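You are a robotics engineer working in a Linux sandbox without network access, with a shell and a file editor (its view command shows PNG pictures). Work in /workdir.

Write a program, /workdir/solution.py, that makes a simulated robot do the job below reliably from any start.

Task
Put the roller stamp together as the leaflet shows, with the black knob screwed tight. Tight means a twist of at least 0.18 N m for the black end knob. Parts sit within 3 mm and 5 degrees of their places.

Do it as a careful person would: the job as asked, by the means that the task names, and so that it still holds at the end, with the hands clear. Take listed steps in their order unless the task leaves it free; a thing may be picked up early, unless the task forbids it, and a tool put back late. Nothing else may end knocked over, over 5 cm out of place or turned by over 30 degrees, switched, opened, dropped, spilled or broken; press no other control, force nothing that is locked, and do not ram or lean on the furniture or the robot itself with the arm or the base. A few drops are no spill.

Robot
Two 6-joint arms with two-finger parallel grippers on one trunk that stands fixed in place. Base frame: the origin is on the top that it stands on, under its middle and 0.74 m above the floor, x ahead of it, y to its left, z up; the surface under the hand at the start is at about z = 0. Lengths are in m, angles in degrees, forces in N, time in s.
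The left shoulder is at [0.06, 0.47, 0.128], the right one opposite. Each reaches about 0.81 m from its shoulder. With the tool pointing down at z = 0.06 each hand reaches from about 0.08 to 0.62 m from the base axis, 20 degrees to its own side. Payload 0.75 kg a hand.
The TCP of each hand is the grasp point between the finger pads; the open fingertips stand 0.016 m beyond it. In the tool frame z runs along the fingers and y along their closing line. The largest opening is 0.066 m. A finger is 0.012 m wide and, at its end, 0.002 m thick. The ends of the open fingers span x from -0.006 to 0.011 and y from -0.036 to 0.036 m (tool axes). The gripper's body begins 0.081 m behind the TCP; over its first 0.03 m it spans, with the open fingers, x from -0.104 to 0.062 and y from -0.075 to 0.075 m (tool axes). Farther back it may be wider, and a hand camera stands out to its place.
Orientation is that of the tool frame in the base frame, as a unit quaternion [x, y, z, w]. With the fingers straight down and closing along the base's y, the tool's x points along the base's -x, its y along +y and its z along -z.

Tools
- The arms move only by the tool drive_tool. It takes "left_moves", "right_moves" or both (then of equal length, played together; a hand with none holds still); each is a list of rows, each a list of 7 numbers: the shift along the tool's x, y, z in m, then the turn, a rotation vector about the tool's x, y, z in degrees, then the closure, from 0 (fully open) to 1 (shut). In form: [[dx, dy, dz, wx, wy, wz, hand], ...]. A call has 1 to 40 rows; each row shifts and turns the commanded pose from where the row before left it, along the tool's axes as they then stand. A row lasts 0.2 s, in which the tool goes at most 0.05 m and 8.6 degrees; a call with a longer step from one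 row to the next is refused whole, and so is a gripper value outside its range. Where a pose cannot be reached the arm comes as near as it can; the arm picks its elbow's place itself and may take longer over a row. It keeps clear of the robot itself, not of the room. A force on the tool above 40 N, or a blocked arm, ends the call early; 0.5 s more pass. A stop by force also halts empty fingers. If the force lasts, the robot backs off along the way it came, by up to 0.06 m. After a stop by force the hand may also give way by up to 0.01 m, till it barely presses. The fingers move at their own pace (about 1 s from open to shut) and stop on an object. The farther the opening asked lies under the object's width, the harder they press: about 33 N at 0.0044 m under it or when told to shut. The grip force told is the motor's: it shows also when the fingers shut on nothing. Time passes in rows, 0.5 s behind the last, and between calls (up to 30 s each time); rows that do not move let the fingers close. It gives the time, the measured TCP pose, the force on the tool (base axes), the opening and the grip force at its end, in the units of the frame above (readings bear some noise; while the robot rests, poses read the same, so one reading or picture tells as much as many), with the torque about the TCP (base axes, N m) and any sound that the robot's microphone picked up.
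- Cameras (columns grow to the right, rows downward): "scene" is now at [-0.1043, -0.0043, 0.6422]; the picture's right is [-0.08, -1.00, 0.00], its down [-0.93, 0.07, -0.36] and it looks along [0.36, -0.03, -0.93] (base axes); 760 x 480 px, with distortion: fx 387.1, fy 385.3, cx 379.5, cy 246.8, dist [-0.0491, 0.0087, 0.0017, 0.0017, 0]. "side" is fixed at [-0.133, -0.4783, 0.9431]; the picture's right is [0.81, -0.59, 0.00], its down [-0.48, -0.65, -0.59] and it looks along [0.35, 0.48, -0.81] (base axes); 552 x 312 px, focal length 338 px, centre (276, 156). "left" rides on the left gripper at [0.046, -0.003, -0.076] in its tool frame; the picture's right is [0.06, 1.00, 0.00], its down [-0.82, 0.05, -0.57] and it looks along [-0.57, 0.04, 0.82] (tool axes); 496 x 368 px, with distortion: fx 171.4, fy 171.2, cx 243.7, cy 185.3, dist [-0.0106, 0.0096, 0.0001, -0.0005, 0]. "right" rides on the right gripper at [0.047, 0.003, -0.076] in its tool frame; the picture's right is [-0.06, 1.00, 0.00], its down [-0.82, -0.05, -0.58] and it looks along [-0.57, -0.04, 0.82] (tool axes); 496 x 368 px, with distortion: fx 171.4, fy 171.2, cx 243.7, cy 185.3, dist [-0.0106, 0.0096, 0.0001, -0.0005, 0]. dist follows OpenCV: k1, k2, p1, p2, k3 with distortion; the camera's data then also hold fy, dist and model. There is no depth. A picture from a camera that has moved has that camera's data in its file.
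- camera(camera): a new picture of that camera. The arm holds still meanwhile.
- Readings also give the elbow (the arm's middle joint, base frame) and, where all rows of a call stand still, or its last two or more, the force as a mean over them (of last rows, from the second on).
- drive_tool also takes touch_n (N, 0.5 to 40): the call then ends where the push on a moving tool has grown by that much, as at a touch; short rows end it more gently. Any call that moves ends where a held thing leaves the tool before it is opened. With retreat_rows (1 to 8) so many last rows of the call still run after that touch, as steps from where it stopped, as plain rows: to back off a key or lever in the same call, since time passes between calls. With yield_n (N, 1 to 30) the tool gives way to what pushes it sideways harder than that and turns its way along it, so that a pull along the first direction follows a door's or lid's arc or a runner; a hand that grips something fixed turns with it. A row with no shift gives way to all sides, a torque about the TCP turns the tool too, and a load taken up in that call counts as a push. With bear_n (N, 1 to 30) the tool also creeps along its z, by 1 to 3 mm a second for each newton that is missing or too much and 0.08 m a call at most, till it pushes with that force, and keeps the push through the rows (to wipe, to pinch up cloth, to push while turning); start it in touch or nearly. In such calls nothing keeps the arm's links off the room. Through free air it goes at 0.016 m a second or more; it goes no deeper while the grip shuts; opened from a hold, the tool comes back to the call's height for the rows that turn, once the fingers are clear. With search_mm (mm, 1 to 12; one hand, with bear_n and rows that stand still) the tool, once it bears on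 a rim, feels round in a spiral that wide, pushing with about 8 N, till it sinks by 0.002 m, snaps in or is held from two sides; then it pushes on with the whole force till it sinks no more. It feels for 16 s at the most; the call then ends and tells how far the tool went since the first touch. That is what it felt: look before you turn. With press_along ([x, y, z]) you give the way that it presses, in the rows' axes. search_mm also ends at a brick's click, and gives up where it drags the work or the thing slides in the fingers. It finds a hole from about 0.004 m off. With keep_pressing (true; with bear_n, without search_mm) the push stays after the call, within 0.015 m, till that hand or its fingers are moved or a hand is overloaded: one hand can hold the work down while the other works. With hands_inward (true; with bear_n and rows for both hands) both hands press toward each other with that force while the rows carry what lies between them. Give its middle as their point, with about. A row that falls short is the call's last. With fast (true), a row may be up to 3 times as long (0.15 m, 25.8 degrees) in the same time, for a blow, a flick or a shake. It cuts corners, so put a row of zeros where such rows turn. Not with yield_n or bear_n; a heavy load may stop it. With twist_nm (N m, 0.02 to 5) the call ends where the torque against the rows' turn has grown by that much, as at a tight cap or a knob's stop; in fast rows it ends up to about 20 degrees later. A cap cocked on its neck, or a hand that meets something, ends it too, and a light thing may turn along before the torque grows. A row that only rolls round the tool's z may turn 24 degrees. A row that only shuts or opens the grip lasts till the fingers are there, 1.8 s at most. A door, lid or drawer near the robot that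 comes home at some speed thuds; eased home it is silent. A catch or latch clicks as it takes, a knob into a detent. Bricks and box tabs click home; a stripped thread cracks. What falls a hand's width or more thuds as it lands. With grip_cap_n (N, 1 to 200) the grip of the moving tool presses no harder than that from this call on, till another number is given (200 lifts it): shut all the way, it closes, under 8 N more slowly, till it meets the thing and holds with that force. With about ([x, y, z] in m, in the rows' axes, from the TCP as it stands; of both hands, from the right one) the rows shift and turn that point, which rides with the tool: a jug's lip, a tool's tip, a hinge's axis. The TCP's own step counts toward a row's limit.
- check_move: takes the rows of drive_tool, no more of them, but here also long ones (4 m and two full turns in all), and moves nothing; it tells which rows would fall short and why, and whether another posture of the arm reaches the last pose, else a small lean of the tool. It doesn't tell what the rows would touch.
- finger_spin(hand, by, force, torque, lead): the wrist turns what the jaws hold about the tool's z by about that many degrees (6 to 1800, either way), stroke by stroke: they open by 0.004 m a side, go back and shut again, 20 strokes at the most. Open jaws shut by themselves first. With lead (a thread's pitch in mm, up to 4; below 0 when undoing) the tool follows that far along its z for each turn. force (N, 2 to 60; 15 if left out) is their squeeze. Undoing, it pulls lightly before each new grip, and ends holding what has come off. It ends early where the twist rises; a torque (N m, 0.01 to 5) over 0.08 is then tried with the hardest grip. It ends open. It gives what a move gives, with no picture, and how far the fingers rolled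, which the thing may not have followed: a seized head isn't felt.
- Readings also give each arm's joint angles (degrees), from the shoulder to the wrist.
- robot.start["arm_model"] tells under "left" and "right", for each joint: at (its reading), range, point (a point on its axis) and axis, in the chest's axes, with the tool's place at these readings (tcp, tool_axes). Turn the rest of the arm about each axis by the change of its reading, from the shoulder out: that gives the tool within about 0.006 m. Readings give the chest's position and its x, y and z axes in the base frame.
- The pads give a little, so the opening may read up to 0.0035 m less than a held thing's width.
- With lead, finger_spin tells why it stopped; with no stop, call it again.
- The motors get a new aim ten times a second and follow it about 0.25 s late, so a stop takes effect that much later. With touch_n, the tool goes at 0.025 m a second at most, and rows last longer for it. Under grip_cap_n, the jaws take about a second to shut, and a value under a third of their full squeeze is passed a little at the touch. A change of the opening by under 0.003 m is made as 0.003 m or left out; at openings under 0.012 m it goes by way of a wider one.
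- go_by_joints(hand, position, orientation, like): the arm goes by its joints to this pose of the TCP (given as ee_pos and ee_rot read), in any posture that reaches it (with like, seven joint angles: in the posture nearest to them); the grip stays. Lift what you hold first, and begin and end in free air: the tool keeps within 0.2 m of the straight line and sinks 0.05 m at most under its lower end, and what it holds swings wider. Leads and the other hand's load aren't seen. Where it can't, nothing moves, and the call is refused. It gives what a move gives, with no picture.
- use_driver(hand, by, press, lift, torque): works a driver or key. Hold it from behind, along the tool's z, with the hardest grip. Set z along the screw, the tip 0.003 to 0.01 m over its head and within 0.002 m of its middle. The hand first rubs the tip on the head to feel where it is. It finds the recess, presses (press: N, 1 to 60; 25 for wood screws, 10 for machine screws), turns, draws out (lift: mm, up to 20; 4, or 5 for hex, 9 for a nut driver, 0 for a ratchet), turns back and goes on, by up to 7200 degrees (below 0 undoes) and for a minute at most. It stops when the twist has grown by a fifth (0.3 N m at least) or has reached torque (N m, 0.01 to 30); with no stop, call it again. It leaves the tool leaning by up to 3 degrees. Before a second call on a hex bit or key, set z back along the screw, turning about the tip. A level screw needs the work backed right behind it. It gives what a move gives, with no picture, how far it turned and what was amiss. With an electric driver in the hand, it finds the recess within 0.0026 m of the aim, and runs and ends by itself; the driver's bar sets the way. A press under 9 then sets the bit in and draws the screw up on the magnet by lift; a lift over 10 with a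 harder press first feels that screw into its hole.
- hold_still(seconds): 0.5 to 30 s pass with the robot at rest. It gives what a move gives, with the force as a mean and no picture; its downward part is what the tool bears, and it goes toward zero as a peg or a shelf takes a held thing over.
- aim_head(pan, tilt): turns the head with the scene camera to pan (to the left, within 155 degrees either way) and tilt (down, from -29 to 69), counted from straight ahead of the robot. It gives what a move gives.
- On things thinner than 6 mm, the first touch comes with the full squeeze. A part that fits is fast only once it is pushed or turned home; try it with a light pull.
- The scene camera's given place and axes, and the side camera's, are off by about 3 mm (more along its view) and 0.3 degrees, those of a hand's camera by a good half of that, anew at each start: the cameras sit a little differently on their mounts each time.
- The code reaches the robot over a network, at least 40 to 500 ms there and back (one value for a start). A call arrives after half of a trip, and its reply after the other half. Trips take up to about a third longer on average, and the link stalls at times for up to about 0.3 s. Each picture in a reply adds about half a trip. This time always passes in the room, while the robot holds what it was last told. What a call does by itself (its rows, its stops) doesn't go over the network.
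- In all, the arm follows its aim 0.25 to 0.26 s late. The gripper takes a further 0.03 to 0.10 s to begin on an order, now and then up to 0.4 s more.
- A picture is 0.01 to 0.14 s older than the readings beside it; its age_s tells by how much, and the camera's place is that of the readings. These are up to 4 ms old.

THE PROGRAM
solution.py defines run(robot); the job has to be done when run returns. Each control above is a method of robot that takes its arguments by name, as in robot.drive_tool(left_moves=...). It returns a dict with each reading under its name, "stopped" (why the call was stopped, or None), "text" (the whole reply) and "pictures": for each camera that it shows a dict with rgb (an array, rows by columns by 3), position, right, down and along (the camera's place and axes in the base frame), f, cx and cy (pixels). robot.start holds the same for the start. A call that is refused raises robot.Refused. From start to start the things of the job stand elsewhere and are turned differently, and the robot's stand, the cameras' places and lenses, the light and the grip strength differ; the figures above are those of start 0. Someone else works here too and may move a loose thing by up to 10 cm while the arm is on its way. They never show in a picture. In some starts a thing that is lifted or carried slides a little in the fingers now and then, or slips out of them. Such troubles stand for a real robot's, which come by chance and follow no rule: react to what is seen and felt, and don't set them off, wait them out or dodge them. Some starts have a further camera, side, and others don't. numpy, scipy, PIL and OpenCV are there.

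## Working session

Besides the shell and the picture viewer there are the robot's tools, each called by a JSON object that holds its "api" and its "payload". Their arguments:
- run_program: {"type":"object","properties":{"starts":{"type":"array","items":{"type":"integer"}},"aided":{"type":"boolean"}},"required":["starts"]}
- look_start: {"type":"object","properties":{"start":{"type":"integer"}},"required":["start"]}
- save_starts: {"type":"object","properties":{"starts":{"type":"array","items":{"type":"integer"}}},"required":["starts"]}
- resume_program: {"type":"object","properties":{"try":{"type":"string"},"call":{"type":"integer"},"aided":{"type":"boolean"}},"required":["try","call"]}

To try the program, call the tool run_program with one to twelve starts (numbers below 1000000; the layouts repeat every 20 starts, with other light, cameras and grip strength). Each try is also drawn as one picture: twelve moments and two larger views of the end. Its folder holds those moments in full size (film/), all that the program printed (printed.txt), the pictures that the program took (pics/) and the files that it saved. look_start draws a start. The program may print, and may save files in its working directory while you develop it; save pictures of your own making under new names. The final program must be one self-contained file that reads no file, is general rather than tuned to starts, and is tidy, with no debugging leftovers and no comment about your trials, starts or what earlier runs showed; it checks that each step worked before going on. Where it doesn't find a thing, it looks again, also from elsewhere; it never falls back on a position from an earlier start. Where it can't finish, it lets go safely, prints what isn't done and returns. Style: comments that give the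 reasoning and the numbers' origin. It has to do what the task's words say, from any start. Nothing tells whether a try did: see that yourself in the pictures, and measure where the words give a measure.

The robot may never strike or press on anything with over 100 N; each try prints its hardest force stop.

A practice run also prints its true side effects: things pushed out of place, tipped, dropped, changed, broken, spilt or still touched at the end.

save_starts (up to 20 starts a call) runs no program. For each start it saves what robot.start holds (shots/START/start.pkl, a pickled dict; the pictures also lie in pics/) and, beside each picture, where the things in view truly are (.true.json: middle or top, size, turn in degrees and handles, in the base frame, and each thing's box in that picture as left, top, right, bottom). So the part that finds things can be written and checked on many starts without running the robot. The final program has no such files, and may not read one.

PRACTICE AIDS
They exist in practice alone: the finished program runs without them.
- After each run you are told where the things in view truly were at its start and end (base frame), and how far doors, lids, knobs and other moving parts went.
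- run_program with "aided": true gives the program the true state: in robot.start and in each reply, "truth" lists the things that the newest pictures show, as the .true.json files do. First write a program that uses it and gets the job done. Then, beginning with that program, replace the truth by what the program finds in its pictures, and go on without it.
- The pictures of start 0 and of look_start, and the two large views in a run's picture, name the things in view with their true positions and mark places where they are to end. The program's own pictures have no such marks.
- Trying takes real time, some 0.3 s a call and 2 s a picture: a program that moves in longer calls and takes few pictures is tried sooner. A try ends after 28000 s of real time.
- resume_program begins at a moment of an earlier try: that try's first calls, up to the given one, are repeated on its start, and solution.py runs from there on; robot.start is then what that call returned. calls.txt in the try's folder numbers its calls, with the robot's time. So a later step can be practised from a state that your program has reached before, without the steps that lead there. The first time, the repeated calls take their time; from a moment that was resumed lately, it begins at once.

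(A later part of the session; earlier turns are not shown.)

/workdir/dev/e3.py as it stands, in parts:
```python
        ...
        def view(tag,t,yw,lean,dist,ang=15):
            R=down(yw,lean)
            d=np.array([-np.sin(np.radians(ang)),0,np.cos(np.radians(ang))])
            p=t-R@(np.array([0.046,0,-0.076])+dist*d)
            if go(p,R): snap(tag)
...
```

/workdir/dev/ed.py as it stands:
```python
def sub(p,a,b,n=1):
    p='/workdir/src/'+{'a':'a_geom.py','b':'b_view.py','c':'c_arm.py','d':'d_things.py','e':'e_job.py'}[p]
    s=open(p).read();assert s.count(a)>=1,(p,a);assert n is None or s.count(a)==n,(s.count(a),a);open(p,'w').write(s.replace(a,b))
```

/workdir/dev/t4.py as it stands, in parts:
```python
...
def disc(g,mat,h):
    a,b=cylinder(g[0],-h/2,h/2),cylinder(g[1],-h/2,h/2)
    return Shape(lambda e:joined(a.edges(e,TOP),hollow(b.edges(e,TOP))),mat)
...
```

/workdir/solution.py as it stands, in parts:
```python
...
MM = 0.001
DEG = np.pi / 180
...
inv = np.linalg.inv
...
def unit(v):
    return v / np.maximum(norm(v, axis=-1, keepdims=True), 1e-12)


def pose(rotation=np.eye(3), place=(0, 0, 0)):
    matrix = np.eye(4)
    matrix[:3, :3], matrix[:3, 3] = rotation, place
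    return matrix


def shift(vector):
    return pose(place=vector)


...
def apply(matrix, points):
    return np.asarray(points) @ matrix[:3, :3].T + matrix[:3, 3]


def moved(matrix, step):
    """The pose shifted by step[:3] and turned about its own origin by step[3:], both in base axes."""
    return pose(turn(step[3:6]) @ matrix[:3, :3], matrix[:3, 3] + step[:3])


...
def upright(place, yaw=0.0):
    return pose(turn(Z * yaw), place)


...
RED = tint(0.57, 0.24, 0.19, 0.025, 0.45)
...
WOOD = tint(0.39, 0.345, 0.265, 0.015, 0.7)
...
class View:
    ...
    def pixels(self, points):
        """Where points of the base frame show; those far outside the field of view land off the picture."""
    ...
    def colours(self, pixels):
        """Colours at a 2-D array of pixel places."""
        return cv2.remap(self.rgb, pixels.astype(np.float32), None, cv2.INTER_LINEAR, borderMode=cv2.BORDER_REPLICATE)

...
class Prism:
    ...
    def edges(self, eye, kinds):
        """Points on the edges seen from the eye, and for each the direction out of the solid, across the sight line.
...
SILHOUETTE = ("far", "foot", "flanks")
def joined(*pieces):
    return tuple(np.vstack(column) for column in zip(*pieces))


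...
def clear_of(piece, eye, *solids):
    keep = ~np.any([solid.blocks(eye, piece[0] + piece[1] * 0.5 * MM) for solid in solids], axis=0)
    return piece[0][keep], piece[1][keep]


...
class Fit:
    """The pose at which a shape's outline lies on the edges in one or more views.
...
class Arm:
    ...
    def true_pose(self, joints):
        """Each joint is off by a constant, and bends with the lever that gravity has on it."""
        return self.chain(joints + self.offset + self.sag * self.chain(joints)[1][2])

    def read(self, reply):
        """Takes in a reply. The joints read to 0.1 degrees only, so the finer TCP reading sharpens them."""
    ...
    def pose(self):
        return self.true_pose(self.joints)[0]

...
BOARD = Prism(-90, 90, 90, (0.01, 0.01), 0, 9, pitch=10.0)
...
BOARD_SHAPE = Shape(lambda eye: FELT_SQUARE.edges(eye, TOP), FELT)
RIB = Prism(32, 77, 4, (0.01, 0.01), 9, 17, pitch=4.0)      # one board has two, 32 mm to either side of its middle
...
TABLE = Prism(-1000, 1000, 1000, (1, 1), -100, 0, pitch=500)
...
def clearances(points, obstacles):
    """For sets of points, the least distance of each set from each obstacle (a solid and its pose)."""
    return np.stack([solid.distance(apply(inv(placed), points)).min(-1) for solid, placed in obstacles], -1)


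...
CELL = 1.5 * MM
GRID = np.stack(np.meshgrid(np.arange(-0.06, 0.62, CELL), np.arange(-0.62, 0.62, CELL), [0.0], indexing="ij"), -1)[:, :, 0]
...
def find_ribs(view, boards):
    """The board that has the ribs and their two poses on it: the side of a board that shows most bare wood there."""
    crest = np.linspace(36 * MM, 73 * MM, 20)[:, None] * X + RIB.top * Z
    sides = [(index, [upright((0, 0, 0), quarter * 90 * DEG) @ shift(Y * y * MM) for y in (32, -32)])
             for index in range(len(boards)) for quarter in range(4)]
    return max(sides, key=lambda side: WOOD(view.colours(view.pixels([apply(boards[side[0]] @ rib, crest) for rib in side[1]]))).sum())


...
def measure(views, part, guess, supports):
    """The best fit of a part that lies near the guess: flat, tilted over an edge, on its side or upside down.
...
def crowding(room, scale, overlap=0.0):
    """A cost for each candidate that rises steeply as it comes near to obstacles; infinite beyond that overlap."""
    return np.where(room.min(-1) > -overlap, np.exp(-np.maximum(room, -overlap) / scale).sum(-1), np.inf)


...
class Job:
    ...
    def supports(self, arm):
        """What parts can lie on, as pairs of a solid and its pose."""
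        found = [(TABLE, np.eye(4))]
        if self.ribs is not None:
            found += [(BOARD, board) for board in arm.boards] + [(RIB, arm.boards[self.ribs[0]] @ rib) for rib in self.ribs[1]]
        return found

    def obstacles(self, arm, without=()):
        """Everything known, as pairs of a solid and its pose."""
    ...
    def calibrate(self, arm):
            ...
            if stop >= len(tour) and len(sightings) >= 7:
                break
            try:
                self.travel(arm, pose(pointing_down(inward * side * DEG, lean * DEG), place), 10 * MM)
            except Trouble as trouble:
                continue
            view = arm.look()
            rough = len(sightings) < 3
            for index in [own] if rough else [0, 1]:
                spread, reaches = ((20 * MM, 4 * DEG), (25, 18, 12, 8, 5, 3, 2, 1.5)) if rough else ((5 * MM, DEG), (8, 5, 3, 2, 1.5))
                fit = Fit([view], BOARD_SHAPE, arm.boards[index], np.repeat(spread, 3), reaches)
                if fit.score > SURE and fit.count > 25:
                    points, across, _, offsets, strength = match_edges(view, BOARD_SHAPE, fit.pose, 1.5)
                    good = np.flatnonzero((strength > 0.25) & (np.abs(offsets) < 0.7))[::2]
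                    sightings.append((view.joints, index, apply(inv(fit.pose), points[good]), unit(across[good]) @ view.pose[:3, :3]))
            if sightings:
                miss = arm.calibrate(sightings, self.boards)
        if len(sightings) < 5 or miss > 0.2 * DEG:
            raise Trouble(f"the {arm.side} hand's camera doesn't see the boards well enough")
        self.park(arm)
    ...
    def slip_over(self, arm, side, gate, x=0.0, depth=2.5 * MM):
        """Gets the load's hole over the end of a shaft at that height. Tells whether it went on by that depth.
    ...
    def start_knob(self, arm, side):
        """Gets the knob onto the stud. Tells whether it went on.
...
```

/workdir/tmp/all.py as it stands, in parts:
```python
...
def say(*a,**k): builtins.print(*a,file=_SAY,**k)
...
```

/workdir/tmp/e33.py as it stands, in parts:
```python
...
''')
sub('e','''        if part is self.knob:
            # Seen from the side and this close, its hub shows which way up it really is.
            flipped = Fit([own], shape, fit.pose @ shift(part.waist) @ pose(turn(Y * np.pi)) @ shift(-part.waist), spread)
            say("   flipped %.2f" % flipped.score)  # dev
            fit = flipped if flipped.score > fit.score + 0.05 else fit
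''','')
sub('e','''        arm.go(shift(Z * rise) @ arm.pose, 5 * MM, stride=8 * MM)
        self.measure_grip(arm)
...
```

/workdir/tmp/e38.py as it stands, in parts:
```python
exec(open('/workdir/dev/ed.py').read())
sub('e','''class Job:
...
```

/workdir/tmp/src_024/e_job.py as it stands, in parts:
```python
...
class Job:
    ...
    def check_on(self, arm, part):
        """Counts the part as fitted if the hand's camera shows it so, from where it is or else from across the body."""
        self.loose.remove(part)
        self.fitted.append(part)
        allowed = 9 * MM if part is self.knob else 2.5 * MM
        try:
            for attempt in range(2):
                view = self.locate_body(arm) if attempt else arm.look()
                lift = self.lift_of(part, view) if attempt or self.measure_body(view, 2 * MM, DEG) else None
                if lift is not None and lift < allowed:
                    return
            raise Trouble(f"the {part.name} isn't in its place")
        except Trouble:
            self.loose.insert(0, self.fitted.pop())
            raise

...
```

```bash
cd /workdir && sed -n 1330,1800p solution.py
```

```text
    def body_is_handy(self):
        if self.workplace is None:
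            return False
        astray = gap(self.workplace, self.body.pose)
        return norm(astray[:2]) < 20 * MM and abs(astray[5]) < 10 * DEG

    def bring_body(self, away_from=None):
        """Stands the body in the clear between the boards, with its block to the left; or just well away from a part.

        Both hands have to reach the axle from above, which they do only near the middle, and the left one
        the block from behind. With the body's heading above -90 degrees, its wrist would be straight for that.
        """
        slack = 0.0 if away_from is None else 0.06
        places = [upright((x, y, 0), -100 * DEG) for x in np.arange(0.19 - slack / 3, 0.211 + slack, 0.02)
                  for y in np.arange(-0.06 - slack, 0.021 + slack, 0.01)]
        points = spread_out(places, np.vstack([BLOCK.corners, STACK.corners])[::4])
        arm = self.arm_for(self.body)
        costs = crowding(clearances(points, [each for each in self.obstacles(arm, [self.body]) if each[0] is not TABLE]), 12 * MM)
        costs += [10 * norm(place[:2, 3] - [0.205, -0.025]) for place in places]
        if away_from is not None:
            costs += 5 * crowding(clearances(points, [(away_from.solids[0], away_from.pose)]), 25 * MM)
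        if np.isinf(costs.min()):
            return self.clear_way(self.body)
        place = places[np.argmin(costs)]
        self.pick(arm, self.body, [self.locate_body(arm)], place)
        self.set_down(arm, place)
        self.workplace = place if away_from is None else None
        self.locate_body(arm)

    # ------------------------------------------------------------ putting parts on

    def measure_body(self, view, spread, swing):
        """Refits the body, expected within that spread and swing of yaw, standing flat. Tells whether it showed."""
        view = copy.deepcopy(view)
        for part in self.fitted:
            for solid in part.solids:
                view.paint(view.covered, apply(self.body.pose @ part.seat, solid.corners), 1)
        flat = upright(self.body.pose[:3, 3] * [1, 1, 0], heading(self.body.pose[:3, 0]))
        # A wide search can catch on a parallel edge, so it starts from several places.
        wide = spread > 3 * MM
        fit = max((Fit([view], self.body, flat, [spread, spread, MM, 0.2 * DEG, 0.2 * DEG, swing],
                       (12, 8, 5, 3, 2, 1.5) if wide else (5, 3, 2, 1.5), flat @ shift(way * spread))
                   for way in ([0 * X, X, -X, Y, -Y] if wide else [0 * X])), key=lambda fit: fit.score)
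        if fit.score > SURE:
            self.body.pose = fit.pose
        return fit.score > SURE

    def shows_body(self, view):
        """Measures the body, which may be a centimetre from where it was thought to be."""
        return self.measure_body(view, 8 * MM, 4 * DEG) and self.measure_body(view, 3 * MM, 2 * DEG)

    def locate_body(self, arm):
        """Measures the body in a picture from across it, where the fingers hide least. Returns that."""
        for attempt in range(3):
            if attempt:
                any(self.update(view) for view in self.overviews())
            sides = heading(self.body.pose[:3, 1]) + np.add.outer([0, 180], [0, 15, -15, 30, -30]).ravel() * DEG
            view = self.look_at(arm, apply(self.body.pose, [-0.055, 0, BLOCK.top]), 0.15, sides=sides)
            if self.shows_body(view):
                return view
        raise Trouble("the body isn't to be found")

    def over_seat(self, arm, side, bottom, aside=(0, 0)):
        """The tool's pose that holds its load level over the seat, with the underside at that height."""
        part, tool = arm.load, pointing_down(side)
        tool = turn_onto(tool @ arm.grip[:3, 2], Z) @ tool
        if not part.is_round:
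            tool = turn(Z * -wrapped(2 * heading(tool @ arm.grip[:3, 0])) / 2) @ tool
        middle = np.r_[part.seat[:2, 3] + aside, bottom + part.half_height]
        return self.body.pose @ pose(tool, middle - tool @ arm.grip[:3, 3])

    def underside(self, arm, x=0.0):
        """The height of the load's underside over that point of the body's centre line."""
        held = inv(self.body.pose) @ arm.pose @ arm.grip
        return ((held[:3, 3] - X * x) @ held[:3, 2] - arm.load.half_height) / held[2, 2]

    def choose_side(self, arm):
        """The camera's heading for putting the load on: the fingers have to come down on either side of the block."""
        part = arm.load
        sides = np.add.outer([0, 180], [0, 12, -12, 24, -24] if part.is_round else [0]).ravel() * DEG
        # Fingertips that stand out under the part land first; it drops the last millimetres then.
        tools = [self.over_seat(arm, side, part.seat[2, 3] - part.half_height + 4 * MM) for side in sides]
        costs = crowding(clearances(spread_out(tools, hand_points(part.width + 8 * MM)), self.obstacles(arm)), 4 * MM)
        return sides[self.choose(arm, tools, costs + 0.5 * np.abs(np.sin(sides)) + 0.2 * np.cos(sides))]

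    def take_aim(self, arm, side):
        """Measures the body with the hand already turned as for putting on, so that its errors are much the same.

        The camera sees the whole block when its middle is 33 mm ahead of the fingers and 40 mm beside the load.
        If the arm doesn't reach that far, less will do: a finger then hides the block's one end.
        """
        for attempt in range(3):
            if attempt:
                any(self.update(view) for view in self.overviews())
            tool = self.over_seat(arm, side, STUD.top + 10 * MM)
            ahead, beside, _ = (tool[:3, :3] * [[1], [1], [0]]).T
            middle = apply(self.body.pose, BLOCK.middle) * [1, 1, 0] + Z * tool[2, 3]
            leads = np.repeat([33, 18, 3, -12, -27], 2) * MM
            tools = [pose(tool[:3, :3], middle - lead * ahead + (-1) ** i * 40 * MM * beside) for i, lead in enumerate(leads)]
            costs = crowding(clearances(spread_out(tools, self.bulk(arm)), self.obstacles(arm)), 20 * MM) - leads / (15 * MM)
            try:
                self.travel(arm, tools[self.choose(arm, tools, costs)], 4 * MM)
            except Blocked:
                return self.locate_body(arm)
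            view = self.look(arm)
            if self.shows_body(view):
                return view
        raise Trouble("the body isn't to be found")

    def slip_over(self, arm, side, gate, x=0.0, depth=2.5 * MM):
        """Gets the load's hole over the end of a shaft at that height. Tells whether it went on by that depth.

        Each move lands about as far off as the hole has play, so the hand pecks, in a widening spiral. 7 mm past
        a blocked end press with some 10 N, which neither drags the body nor turns the part much in the fingers.
        """
        for attempt in range(8):
            aside = 0.45 * MM * np.sqrt(attempt) * np.array([np.cos(2.4 * attempt + 2.3), np.sin(2.4 * attempt + 2.3)])
            arm.go(self.over_seat(arm, side, gate + 3.5 * MM, aside), 1.5 * MM, 5 * MM)
            view = self.look(arm)
            # Only the rings leave enough of the block in sight to check on it from here.
            if arm.load not in (self.plate, self.knob) and not self.measure_body(view, 0.7 * MM, 0.3 * DEG):
                return False
            arm.go(self.over_seat(arm, side, gate + 3 * MM, aside), 0.6 * MM, 5 * MM)
            arm.move(self.over_seat(arm, side, gate - 7 * MM, aside), 2 * MM, free=False)
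            if self.underside(arm, x) < gate - depth:
                # It may have given way in the fingers instead.
                self.look(arm)
                if self.underside(arm, x) < gate - depth:
                    return True
            arm.move(self.over_seat(arm, side, gate + 3 * MM), 3 * MM, free=False)
        return False


    def lift_clear(self, arm):
        arm.move(shift(Z * (STUD.top + 12 * MM - self.underside(arm))) @ arm.pose, 5 * MM, free=False)

    def sight_stud(self, arm, side):
        """Corrects the body's place by a picture from over the stud.

        The side plate hides the block's front, and the block's rear alone leaves the stud unsure by some 3 mm.
        """
        tool, stud = self.over_seat(arm, side, STUD.top + 10 * MM), apply(self.body.pose, STUD.middle + Z * 2.5 * MM)
        way = (stud - (tool @ arm.mount)[:3, 3]) * [1, 1, 0]
        tools = [shift(share * way) @ tool for share in (1, 0.8, 0.6)]
        with contextlib.suppress(Blocked):
            self.travel(arm, tools[self.choose(arm, tools, np.arange(3.0))], 3 * MM)
            found = find_stud(self.look(arm), stud)
            if found is not None:
                self.body.pose = shift(found - stud) @ self.body.pose

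    def feel_plate(self, arm, side):
        """Sets the knob on the side plate, beside the stud. Returns how much too high the arm reads it there."""
        face, x = self.knob.seat[2, 3] - self.knob.half_height, -25 * MM
        for height in (STUD.top + 6 * MM, face + 7 * MM):
            arm.go(self.over_seat(arm, side, height, (x, 0)), 1.5 * MM, 8 * MM)
        arm.move(self.over_seat(arm, side, face - 6 * MM, (x, 0)), 2 * MM, free=False)
        self.measure_grip(arm)
        return self.underside(arm, x) - face

    def start_knob(self, arm, side):
        """Gets the knob onto the stud. Tells whether it went on.

        The thread lets it in by 4 mm only, and the arm's height can be off by half of that, so it's felt first.
        """
        self.screwed = 0.0
        self.sight_stud(arm, side)
        error = np.clip(self.feel_plate(arm, side), -3 * MM, 3 * MM)
        self.lift_clear(arm)
        if self.slip_over(arm, side, STUD.top + error, depth=2 * MM):
            return True
        # The thread holds on to a knob that has gone in unnoticed: the stamp then hangs from it, and lands 6 mm sooner.
        return self.feel_plate(arm, side) > error + 4 * MM

    def lower(self, arm):
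        """Takes the load over the shafts' ends, the highest first. Returns the camera's heading."""
        part = arm.load
        for _ in range(3):
            if slant_of(arm.grip) > 25 * DEG:
                break
            side = self.choose_side(arm)
            self.take_aim(arm, side)
            self.travel(arm, self.over_seat(arm, side, STUD.top + 10 * MM), 3 * MM)
            if self.start_knob(arm, side) if part is self.knob else all(self.slip_over(arm, side, *gate) for gate in part.gates):
                return side
            self.lift_clear(arm)
        raise Trouble(f"the {part.name} doesn't go on")

    def put_on(self, arm):
        """Takes a ring or the plate down to its seat. The knob stays where its thread takes hold."""
        part = arm.load
        side = self.lower(arm)
        floor = part.seat[2, 3] - part.half_height
        # In stages, so that a jam meets no more than some 20 N.
        while part is not self.knob and self.underside(arm) > floor + 2 * MM:
            before = self.underside(arm)
            arm.move(self.over_seat(arm, side, max(before - 13 * MM, floor - 0.5 * MM)), 4 * MM, free=False)
            if self.underside(arm) > before - MM:
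                if before > floor + 6 * MM:
                    raise Trouble(f"the {part.name} jams")
                break
        self.let_go(arm, STUD.top - floor + 10 * MM)

    def measure_seated(self, part, view):
        """Measures a part on or up to a centimetre over its seat. Tells whether it showed there."""
        seat = self.body.pose @ part.seat
        fit = max((Fit([view], part, seat, [2 * MM, 2 * MM, 4 * MM, 3 * DEG, 3 * DEG, 3 * DEG], (8, 5, 3, 2, 1.5), shift(Z * lift) @ seat)
                   for lift in (0, 6 * MM)), key=lambda fit: fit.score)
        if fit.score > 0.8 * SURE:
            part.pose = fit.pose
        return fit.score > 0.8 * SURE

    def shows_on(self, part, view):
        return self.measure_seated(part, view) and self.is_on(part)

    def check_on(self, arm, part):
        """Makes sure that the hand's camera shows the part as fitted, from where it is or else from across the body."""
        self.fitted.append(part)        # so that the body is measured by what the part leaves in sight
        try:
            view = arm.look()
            if not (self.measure_body(view, 2 * MM, DEG) and self.shows_on(part, view)
                    or self.shows_on(part, self.locate_body(arm))):
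                raise Trouble(f"the {part.name} isn't in its place")
        finally:
            self.fitted.pop()

    # ------------------------------------------------------------ screwing the knob down

    def steady_body(self, arm):
        """Grips the block's rear end, leaning back out of the other hand's way. The stamp would turn with the knob."""
        grip = pose(pointing_down(0, 45 * DEG), [-95 * MM, 0, 42 * MM]) @ shift([-PAD, 0, -TIP])
        arm.set_fingers(self.body.width + 20 * MM)
        self.travel(arm, self.body.pose @ grip @ shift(Z * -40 * MM), 3 * MM)
        if not self.shows_body(arm.look()):
            raise Trouble("the body is no longer where it was")
        for back in (15 * MM, 0.0):
            arm.go(self.body.pose @ grip @ shift(Z * -back), MM, 8 * MM)
            self.measure_body(arm.look(), 2 * MM, DEG)
        arm.go(self.body.pose @ grip, MM, 8 * MM)
        arm.set_fingers(0)
        if not self.holds(arm, self.body):
            raise Trouble("the fingers missed the block")

    def choose_stroke(self, arm):
        """The camera's heading at the start of a stroke, such that the hand has room and the wrist range for all of it."""
        tools = [self.over_knob(side) for side in CIRCLE]
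        sweep = np.vstack([hand_points(arm.width) @ turn(Z * angle).T for angle in np.linspace(0, STROKE, 7)])
        costs = crowding(clearances(spread_out(tools, sweep), self.obstacles(arm, [self.body])), 20 * MM)
        for i, joints in enumerate(map(arm.solve, tools)):
            if joints is None or joints[5] + STROKE > arm.limits[1, 5] - 8 * DEG:
                costs[i] = np.inf
        return CIRCLE[self.choose(arm, tools, costs, 0.02)]

    def over_knob(self, side, ahead=0.0):
        """The tool's pose with the knob that far along its x, and the fingertips 2 mm past the knob's rim."""
        return pose(pointing_down(side), self.knob.pose[:3, 3] + Z * (TIP - 4.2 * MM)) @ shift(X * -ahead)

    def measure_knob(self, arm):
        """Refits the knob on the stud. The strokes make the stamp creep, now and then by several millimetres."""
        view = arm.look()
        fit = max((Fit([view], self.knob, self.knob.pose, [spread, spread, MM, DEG, DEG, DEG], reaches)
                   for spread, reaches in ((1.5 * MM, (5, 3, 2, 1.5)), (6 * MM, (16, 12, 8, 5, 3, 2, 1.5)))),
                  key=lambda fit: fit.score)
        if fit.score < 0.8 * SURE:
            raise Trouble("the knob isn't on the stud")
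        self.knob.pose = upright(fit.pose[:3, 3])

    def grip_knob(self, arm):
        arm.set_fingers(0)
        if not self.holds(arm, self.knob):
            raise Trouble("the fingers missed the knob")

    def stroke(self, arm, side):
        """Turns the knob by one stroke of the wrist. Tells whether it ran onto its seat.

        A long stroke needs the knob on the wrist's axis, which is near the pads' edge, where a twist can
        squeeze it out. So the end of the thread's 6 mm is done in short strokes, in the middle of the pads.
        """
        angle, ahead = (STROKE, 0.0) if self.screwed < 5.5 * MM else (STROKE / 3, PAD)
        self.measure_knob(arm)
        if not arm.is_at(self.over_knob(side, ahead), 1.3 * MM):
            arm.go(self.over_knob(side, ahead), 1.2 * MM)
        self.grip_knob(arm)
        start, held = arm.joints[5], apply(inv(arm.pose), self.knob.pose[:3, 3]) * [1, 0, 1]
        stopped = arm.roll(angle, twist_nm=0.15)
        if not self.holds(arm, self.knob):
            raise Trouble("the knob has slipped out of the fingers")
        advance = PITCH * (arm.joints[5] - start) / (2 * np.pi)
        self.screwed += advance
        self.knob.pose[:3, 3] = *apply(arm.pose, held)[:2], self.knob.pose[2, 3] - advance
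        arm.set_fingers(self.knob.width + 10 * MM)
        arm.roll(start - arm.joints[5])
        return bool(stopped)

    def draw_tight(self, arm, side):
        """Turns the knob on in small steps, and returns the twist that it took last.

        The wrist's own friction, some 0.1 N m, is read first with open fingers and taken off. Single readings
        scatter by 0.025 N m, so three in a row are averaged. The aim is 1.45 times the twist asked for, and
        comes down to 1.2 times if the pads slip over the knob's ribs before that.
        """
        def twist():
            arm.roll(2 * DEG)
            return -np.dot(arm.reply[arm.side + "_torque"], arm.pose[:3, 2])

        self.measure_knob(arm)
        arm.go(self.over_knob(side, PAD), MM)
        friction = np.mean([twist() for _ in range(7)][1:])
        self.grip_knob(arm)
        twists = [0.0, 0.0]
        for aim in np.interp(np.arange(25), [12, 24], [1.45, 1.2]) * TIGHT:
            twists.append(twist() - friction)
            if min(np.mean(twists[-3:]), twists[-1]) > aim:
                break
        arm.set_fingers(self.knob.width + 10 * MM)
        return min(np.mean(twists[-3:]), twists[-1])

    def tighten(self):
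        arm, holder = self.right, self.left
        self.steady_body(holder)
        self.knob.pose = upright(np.r_[self.body.pose[:2, 3], self.knob.pose[2, 3]])
        arm.set_fingers(self.knob.width + 10 * MM)
        side = self.choose_stroke(arm)
        # The body was last measured by the other arm, which may see it several millimetres elsewhere.
        self.travel(arm, shift(Z * 20 * MM) @ self.over_knob(side), 3 * MM)
        self.measure_knob(arm)
        arm.go(shift(Z * 12 * MM) @ self.over_knob(side), MM, 5 * MM)
        # The thread takes some 21 strokes.
        twist = 0.0
        for _ in range(36):
            if self.stroke(arm, side):
                twist = self.draw_tight(arm, side)
                if twist > 1.2 * TIGHT:
                    break
        self.let_go(arm)
        self.let_go(holder, 40 * MM)
        self.park(holder)
        if twist < 1.2 * TIGHT:
            raise Trouble("the knob doesn't get tight")
        # A thread that binds would feel tight, too, but leave a gap under the knob.
        views = [self.locate_body(arm)]
        for _ in range(2):
            if all(self.measure_seated(part, views[-1]) for part in (self.plate, self.knob)):
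                if gap(self.plate.pose, self.knob.pose)[2] < gap(self.plate.seat, self.knob.seat)[2] + 3.5 * MM:
                    self.twist = twist
                    return
            views.append(self.look_at(arm, self.knob.pose[:3, 3], 0.12, views))
        raise Trouble("the knob isn't seen to bear on the side plate")

    # ------------------------------------------------------------ the order of things

    def arm_for(self, part):
        """The arm on the part's side, with the other one parked. Wheels are laid out on the board without ribs."""
        if part.pose is None:
            arm = self.arms[self.ribs[0] ^ part.name.endswith("wheel")]
        else:
            arm = self.left if apply(part.pose, part.waist)[1] > 0 else self.right
        self.park(self.other(arm))
        return arm

    def clear_way(self, thing):
        """Moves what most likely covers or crowds this thing: its nearest neighbour, or if it isn't seen the largest part."""
        others = [each for each in self.loose if each is not thing and each.pose is not None]
        if thing.pose is None:
            side = self.arm_for(thing).base[1]
            others = sorted((each for each in others if each.pose[1, 3] * side > 0), key=lambda each: -each.corners.max())
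        else:
            points = apply(thing.pose, thing.corners)
            others = sorted(others + [self.body] * (thing is not self.body),
                            key=lambda each: clearances(points, [(solid, each.pose) for solid in each.solids]).min())
        other = next((each for each in others if each not in self.laid_aside), None)
        if other is None:
            self.laid_aside = []
            raise Trouble(f"nothing seems to be in the way of the {thing.name}")
        self.laid_aside.append(other)
        if other is self.body:
            # The body has to come back, so the part is taken out of its corner meanwhile.
            self.bring_body(away_from=thing)
            other = thing
        arm = self.arm_for(other)
        self.pick(arm, other, self.locate(arm, other))
        self.lay_down(arm)

    def step(self):
        """Does the next thing that is due."""
        if not self.body_is_handy():
            return self.bring_body()
        if not self.loose:
            return self.tighten()
        part = self.loose[0]
        arm = self.arm_for(part)
        try:
            views = self.locate(arm, part)
        except Blocked as trouble:
            print(f"Looking for something in the way: {trouble}.")
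            return self.clear_way(part)
        # A part that slipped over the axle may have found its seat by itself.
        if not self.is_on(part):
            self.pick(arm, part, views)
            # What could only be had aslant is laid flat, to be picked up afresh.
            if slant_of(arm.grip) > 17 * DEG:
                return self.lay_down(arm)
            self.put_on(arm)
            self.check_on(arm, part)
        self.fitted.append(self.loose.pop(0))
        self.laid_aside, self.setbacks = [], 0

    def is_threaded(self, arm):
        """Whether the load is on the stud or the axle already, so that it can't be carried off sideways."""
        arm.load.pose = arm.pose @ arm.grip
        return self.is_over_seat(arm.load, 4 * MM) and self.underside(arm) < STUD.top - 2 * MM

    def free_hand(self, arm):
        """Leaves the hand empty and open, without dropping what it still holds."""
        arm.drive([np.zeros(6)] * 2)
        if arm.load is self.body and arm.width > 3 * MM:
            held = arm.pose @ arm.grip
            self.set_down(arm, upright(held[:3, 3] * [1, 1, 0], heading(held[:3, 0])))
        elif arm.load is not None and arm.width > 3 * MM and not self.is_threaded(arm):
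            self.lay_down(arm)
        elif arm.closure == 1 or arm.pose[2, 3] < TRAVEL_HEIGHT - 15 * MM:
            self.let_go(arm)

    def recover(self):
        for arm in (self.right, self.left):     # the left hand may be steadying the body against the right one
            self.free_hand(arm)
        if not any(self.update(view) for view in self.overviews()):
            raise Trouble("the body isn't to be seen upright")
        if not self.loose and not self.shows_on(self.knob, self.locate_body(self.arm_for(self.body))):
            self.loose.append(self.fitted.pop())

    def assemble(self):
        """Works until the knob is tight. After a mishap it frees the hands, looks round and goes on from there."""
        mishaps, upset = 0, False
        for _ in range(50):
            try:
                if upset:
                    self.recover()
                    upset = False
                self.step()
            except (Trouble, self.robot.Refused) as trouble:
                print(f"Mishap: {trouble}.")
                mishaps, self.setbacks, upset = mishaps + 1, self.setbacks + 1, True
            if self.twist or mishaps > 12:
                return

    def finish(self):
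        """Leaves both hands empty and away from the work, and says how far the job has got."""
        for action in (self.free_hand, self.park):
            for arm in (self.right, self.left):
                try:
                    action(arm)
                except (Trouble, self.robot.Refused) as trouble:
                    print(f"While clearing the {arm.side} hand: {trouble}.")
        if self.loose:
            print("Not done: still to go on, in this order: " + ", ".join(part.name for part in self.loose) + ".")
        elif not self.twist:
            print("Not done: the knob is on, but not known to be tight.")
        else:
            print(f"Done: the stamp is together, and the knob took {self.twist:.2f} N m.")


def run(robot):
    job = Job(robot)
    try:
        job.survey()
        for arm in job.arms:
            job.calibrate(arm)
        job.assemble()
    except (Trouble, robot.Refused) as trouble:
        print(f"Can't begin: {trouble}.")
    job.finish()
```

```bash
cd /workdir && cp -r src tmp/src_036 && cat dev/ed.py dev/build.py && awk 'length>125 {print FILENAME": "FNR": "length": "$0}' solution.py; sed -n 255,263p src/e_job.py; sed -n 316,324p src/e_job.py; grep -n "def lift_clear" -B14 src/e_job.py
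```

```text
def sub(p,a,b,n=1):
    p='/workdir/src/'+{'a':'a_geom.py','b':'b_view.py','c':'c_arm.py','d':'d_things.py','e':'e_job.py'}[p]
    s=open(p).read();assert s.count(a)>=1,(p,a);assert n is None or s.count(a)==n,(s.count(a),a);open(p,'w').write(s.replace(a,b))
import sys,glob,re,pickle,base64
mode=sys.argv[1] if len(sys.argv)>1 else 'dev'
F=sorted(glob.glob('/workdir/src/*.py'))
s=[open(f).read() for f in F]
if mode=='final':
    t=''.join(l for l in ''.join(s).splitlines(True) if not l.rstrip().endswith('# dev'))
else:
    t=s[0]+open('/workdir/dev/pre.py').read()+''.join(s[1:])
    for m in sys.argv[2:]:
        if ':' in m:
            r,tag=m.split(':');st=pickle.load(open(f'/workdir/runs/{r}/states.pkl','rb'))[tag];print('resume',r,'call',st['calls'])
            t+=f'\nimport base64\nSTATE=pickle.loads(base64.b64decode({base64.b64encode(pickle.dumps(st))!r}))\n'
        else: t+='\n'+open(m).read()
    t+='''
_run=run
def run(robot):
    try: _run(Counting(robot))
    finally: dump()
'''
compile(t,'solution.py','exec')
open('/workdir/solution.py','w').write(t)
solution.py: 589: 128:             placed = [moved(board, np.r_[x, y, 0, 0, 0, yaw]) for board, (x, y, yaw) in zip(boards, values[12:].reshape(-1, 3))]
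solution.py: 698: 131:         return joined(clear_of(disc.edges(eye, SILHOUETTE), eye, hub), clear_of(hub.edges(eye, SILHOUETTE), eye, disc), mouth(eye))
solution.py: 756: 130:             boards.append(Fit([view], BOARD_SHAPE, guess, [10 * MM, 10 * MM, 0.1 * MM, 1e-3, 1e-3, 5 * DEG], (5, 3, 2, 1.5)).pose)
solution.py: 765: 135:     return max(sides, key=lambda side: WOOD(view.colours(view.pixels([apply(boards[side[0]] @ rib, crest) for rib in side[1]]))).sum())
solution.py: 775: 127:     _, _, stats, centres = cv2.connectedComponentsWithStats(((RED(rgb) > 0.5) & seen & (GRID[..., 0] > 0.28)).astype(np.uint8))
solution.py: 776: 140:     wide = [i for i in range(1, len(stats)) if stats[i, cv2.CC_STAT_WIDTH] * CELL > 0.14 and stats[i, cv2.CC_STAT_AREA] * CELL ** 2 > 0.006]
solution.py: 835: 134:     return [upright(GRID[at] + Z * (height - part.half_height / 2), yaws[np.argmax([score[at] for score in scores])]) for at in found]
solution.py: 867: 132:     fit = max((Fit(views, part, pose(start, apply(guess, part.waist)) @ shift(-part.waist), spread) for start in starts), key=merit)
solution.py: 946: 127:             found += [(BOARD, board) for board in arm.boards] + [(RIB, arm.boards[self.ribs[0]] @ rib) for rib in self.ribs[1]]
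solution.py: 1138: 134:                 spread, reaches = ((20 * MM, 4 * DEG), (25, 18, 12, 8, 5, 3, 2, 1.5)) if rough else ((5 * MM, DEG), (8, 5, 3, 2, 1.5))
solution.py: 1143: 134:                     sightings.append((view.joints, index, apply(inv(fit.pose), points[good]), unit(across[good]) @ view.pose[:3, :3]))
solution.py: 1169: 129:         fit = max((measure(views, part, place, self.supports(arm)) for place in [guess] + places[:1]), key=lambda fit: fit.score)
solution.py: 1243: 132:             scores = [Fit([own], shape, grip, [1.5 * MM, 0.5 * MM, 1.5 * MM] + [2 * DEG] * 3).score for grip in (arm.grip, flipped)]
solution.py: 1347: 130:         costs = crowding(clearances(points, [each for each in self.obstacles(arm, [self.body]) if each[0] is not TABLE]), 12 * MM)
solution.py: 1428: 126:             tools = [pose(tool[:3, :3], middle - lead * ahead + (-1) ** i * 40 * MM * beside) for i, lead in enumerate(leads)]
solution.py: 1512: 129:             if self.start_knob(arm, side) if part is self.knob else all(self.slip_over(arm, side, *gate) for gate in part.gates):
solution.py: 1535: 138:         fit = max((Fit([view], part, seat, [2 * MM, 2 * MM, 4 * MM, 3 * DEG, 3 * DEG, 3 * DEG], (8, 5, 3, 2, 1.5), shift(Z * lift) @ seat)
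solution.py: 1690: 126:         """Moves what most likely covers or crowds this thing: its nearest neighbour, or if it isn't seen the largest part."""
        for stop, (place, side, lean) in enumerate(tour + detour):
            if stop >= len(tour) and len(sightings) >= 7:
                break
            try:
                self.travel(arm, pose(pointing_down(inward * side * DEG, lean * DEG), place), 10 * MM)
            except Trouble as trouble:
                say("   tour", stop, trouble)  # dev
                continue
            view = arm.look()
            if any(norm(gap(guess, place)[:2]) < 15 * MM for place in crowded):
                continue
            try:
                sighting = self.sight(arm, part, guess)
            except Trouble as trouble:
                say("   guess", trouble)  # dev
                continue
            if sighting is None:
                continue
595-            say("to", self.rel(arm), arm.reply[arm.side + "_ft_force"])  # dev
596-            if self.underside(arm, x) < gate - depth:
597-                # It may have given way in the fingers instead.
598-                self.look(arm)
599-                say("   seen", self.rel(arm), self.underside(arm, x) / MM)  # dev
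600-                if self.underside(arm, x) < gate - depth:
601-                    return True
602-            arm.move(self.over_seat(arm, side, gate + 3 * MM), 3 * MM, free=False)
603-        return False
604-
605-    def rel(self, arm):  # dev
606-        held = inv(self.body.pose) @ arm.pose @ arm.grip  # dev
607-        return np.r_[(held[:3, 3] - arm.load.seat[:3, 3] * [1, 1, 0]) / MM - Z * arm.load.half_height / MM, held[:2, 2] / DEG].round(1)  # dev
608-
609:    def lift_clear(self, arm):
```

```bash
cd /workdir && cat > tmp/e36.py <<'EOF'
exec(open('/workdir/dev/ed.py').read())
sub('e','''            except Trouble as trouble:
                say("   tour", stop, trouble)  # dev
''','''            except Trouble:
''')
sub('e','''            except Trouble as trouble:
                say("   guess", trouble)  # dev
''','''            except Trouble:
''')
sub('e','''        return False

    def rel(self, arm):  # dev
''','''        return False
  # dev
    def rel(self, arm):  # dev
''')
sub('c','''            placed = [moved(board, np.r_[x, y, 0, 0, 0, yaw]) for board, (x, y, yaw) in zip(boards, values[12:].reshape(-1, 3))]
            self.boards = placed
            misses = [(unit(apply(inv(self.true_pose(joints)[0] @ self.mount) @ placed[index], points)) * normals).sum(1)
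''','''            self.boards = [moved(board, np.r_[x, y, 0, 0, 0, yaw])
                           for board, (x, y, yaw) in zip(boards, values[12:].reshape(-1, 3))]
            misses = [(unit(apply(inv(self.true_pose(joints)[0] @ self.mount) @ self.boards[index], points)) * normals).sum(1)
''')
sub('c','''            misses = [(unit(apply(inv(self.true_pose(joints)[0] @ self.mount) @ self.boards[index], points)) * normals).sum(1)
                      for joints, index, points, normals in sightings]
''','''            misses = []
            for joints, index, points, normals in sightings:
                rays = unit(apply(inv(self.true_pose(joints)[0] @ self.mount) @ self.boards[index], points))
                misses.append((rays * normals).sum(1))
''')
sub('d','''        return joined(clear_of(disc.edges(eye, SILHOUETTE), eye, hub), clear_of(hub.edges(eye, SILHOUETTE), eye, disc), mouth(eye))
''','''        return joined(clear_of(disc.edges(eye, SILHOUETTE), eye, hub), clear_of(hub.edges(eye, SILHOUETTE), eye, disc),
                      mouth(eye))
''')
sub('d','''            boards.append(Fit([view], BOARD_SHAPE, guess, [10 * MM, 10 * MM, 0.1 * MM, 1e-3, 1e-3, 5 * DEG], (5, 3, 2, 1.5)).pose)
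''','''            spread = [10 * MM, 10 * MM, 0.1 * MM, 1e-3, 1e-3, 5 * DEG]
            boards.append(Fit([view], BOARD_SHAPE, guess, spread, (5, 3, 2, 1.5)).pose)
''')
sub('d','''    crest = np.linspace(36 * MM, 73 * MM, 20)[:, None] * X + RIB.top * Z
''','''    def bare_wood(side):
        index, ribs = side
        crest = np.linspace(36 * MM, 73 * MM, 20)[:, None] * X + RIB.top * Z
        return WOOD(view.colours(view.pixels([apply(boards[index] @ rib, crest) for rib in ribs]))).sum()

''')
sub('d','''    return max(sides, key=lambda side: WOOD(view.colours(view.pixels([apply(boards[side[0]] @ rib, crest) for rib in side[1]]))).sum())
''','''    return max(sides, key=bare_wood)
''')
sub('d','''    _, _, stats, centres = cv2.connectedComponentsWithStats(((RED(rgb) > 0.5) & seen & (GRID[..., 0] > 0.28)).astype(np.uint8))
    wide = [i for i in range(1, len(stats)) if stats[i, cv2.CC_STAT_WIDTH] * CELL > 0.14 and stats[i, cv2.CC_STAT_AREA] * CELL ** 2 > 0.006]
''','''    red = (RED(rgb) > 0.5) & seen & (GRID[..., 0] > 0.28)
    _, _, stats, centres = cv2.connectedComponentsWithStats(red.astype(np.uint8))
    wide = [i for i in range(1, len(stats))
            if stats[i, cv2.CC_STAT_WIDTH] * CELL > 0.14 and stats[i, cv2.CC_STAT_AREA] * CELL ** 2 > 0.006]
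''')
sub('d','''    return [upright(GRID[at] + Z * (height - part.half_height / 2), yaws[np.argmax([score[at] for score in scores])]) for at in found]
''','''    return [upright(GRID[at] + Z * (height - part.half_height / 2), yaws[np.argmax([score[at] for score in scores])])
            for at in found]
''')
sub('d','''    fit = max((Fit(views, part, pose(start, apply(guess, part.waist)) @ shift(-part.waist), spread) for start in starts), key=merit)
''','''    waist = apply(guess, part.waist)
    fit = max((Fit(views, part, pose(start, waist) @ shift(-part.waist), spread) for start in starts), key=merit)
''')
sub('e','''            found += [(BOARD, board) for board in arm.boards] + [(RIB, arm.boards[self.ribs[0]] @ rib) for rib in self.ribs[1]]
''','''            found += [(BOARD, board) for board in arm.boards]
            found += [(RIB, arm.boards[self.ribs[0]] @ rib) for rib in self.ribs[1]]
''')
sub('e','''            for index in [own] if rough else [0, 1]:
                spread, reaches = ((20 * MM, 4 * DEG), (25, 18, 12, 8, 5, 3, 2, 1.5)) if rough else ((5 * MM, DEG), (8, 5, 3, 2, 1.5))
                fit = Fit([view], BOARD_SHAPE, arm.boards[index], np.repeat(spread, 3), reaches)
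''','''            spread = np.repeat((20 * MM, 4 * DEG) if rough else (5 * MM, DEG), 3)
            reaches = (25, 18, 12, 8, 5, 3, 2, 1.5) if rough else (8, 5, 3, 2, 1.5)
            for index in [own] if rough else [0, 1]:
                fit = Fit([view], BOARD_SHAPE, arm.boards[index], spread, reaches)
''')
sub('e','''                    sightings.append((view.joints, index, apply(inv(fit.pose), points[good]), unit(across[good]) @ view.pose[:3, :3]))
''','''                    normals = unit(across[good]) @ view.pose[:3, :3]
                    sightings.append((view.joints, index, apply(inv(fit.pose), points[good]), normals))
''')
sub('e','''        fit = max((measure(views, part, place, self.supports(arm)) for place in [guess] + places[:1]), key=lambda fit: fit.score)
''','''        fit = max((measure(views, part, place, self.supports(arm)) for place in [guess] + places[:1]),
                  key=lambda fit: fit.score)
''')
sub('e','''            scores = [Fit([own], shape, grip, [1.5 * MM, 0.5 * MM, 1.5 * MM] + [2 * DEG] * 3).score for grip in (arm.grip, flipped)]
''','''            scores = [Fit([own], shape, grip, [1.5 * MM, 0.5 * MM, 1.5 * MM] + [2 * DEG] * 3).score
                      for grip in (arm.grip, flipped)]
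''')
sub('e','''        costs = crowding(clearances(points, [each for each in self.obstacles(arm, [self.body]) if each[0] is not TABLE]), 12 * MM)
''','''        beside = [each for each in self.obstacles(arm, [self.body]) if each[0] is not TABLE]
        costs = crowding(clearances(points, beside), 12 * MM)
''')
sub('e','''            tools = [pose(tool[:3, :3], middle - lead * ahead + (-1) ** i * 40 * MM * beside) for i, lead in enumerate(leads)]
''','''            tools = [pose(tool[:3, :3], middle - lead * ahead + (-1) ** i * 40 * MM * beside)
                     for i, lead in enumerate(leads)]
''')
sub('e','''            if self.start_knob(arm, side) if part is self.knob else all(self.slip_over(arm, side, *gate) for gate in part.gates):
                return side
''','''            if part is self.knob:
                went_on = self.start_knob(arm, side)
            else:
                went_on = all(self.slip_over(arm, side, *gate) for gate in part.gates)
            if went_on:
                return side
''')
sub('e','''        fit = max((Fit([view], part, seat, [2 * MM, 2 * MM, 4 * MM, 3 * DEG, 3 * DEG, 3 * DEG], (8, 5, 3, 2, 1.5), shift(Z * lift) @ seat)
                   for lift in (0, 6 * MM)), key=lambda fit: fit.score)
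''','''        spread = [2 * MM, 2 * MM, 4 * MM] + [3 * DEG] * 3
        fit = max((Fit([view], part, seat, spread, start=shift(Z * lift) @ seat) for lift in (0, 6 * MM)),
                  key=lambda fit: fit.score)
''')
sub('e','''"""Moves what most likely covers or crowds this thing: its nearest neighbour, or if it isn't seen the largest part."""''',
 '''"""Moves what most likely covers or crowds the thing: its nearest neighbour or, if it's unseen, the largest part."""''')
EOF
python tmp/e36.py && python dev/build.py final && python tmp/unused.py; awk 'length>124 {print FILENAME": "FNR": "length": "$0}' solution.py; grep -n "def lift_clear" -B5 solution.py; grep -nE "say\(|# dev|truth|pickle|open\(" solution.py; python -c "import ast;ast.parse(open('solution.py').read())"; python -c "import solution"; free -m
```

```text
unused def run
undefined []
solution.py: 856: 125:         grey = ramp((red - green) / (red + green + 0.01), 0.3, 0.12) * view.shows(pixels) * (norm(offsets, axis=-1) < radius)
solution.py: 1448: 125:             costs = crowding(clearances(spread_out(tools, self.bulk(arm)), self.obstacles(arm)), 20 * MM) - leads / (15 * MM)
1476-                if self.underside(arm, x) < gate - depth:
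1477-                    return True
1478-            arm.move(self.over_seat(arm, side, gate + 3 * MM), 3 * MM, free=False)
1479-        return False
1480-
1481:    def lift_clear(self, arm):
               total        used        free      shared  buff/cache   available
Mem:            3984         384        1717          13        2127        3599
Swap:              0           0           0
```

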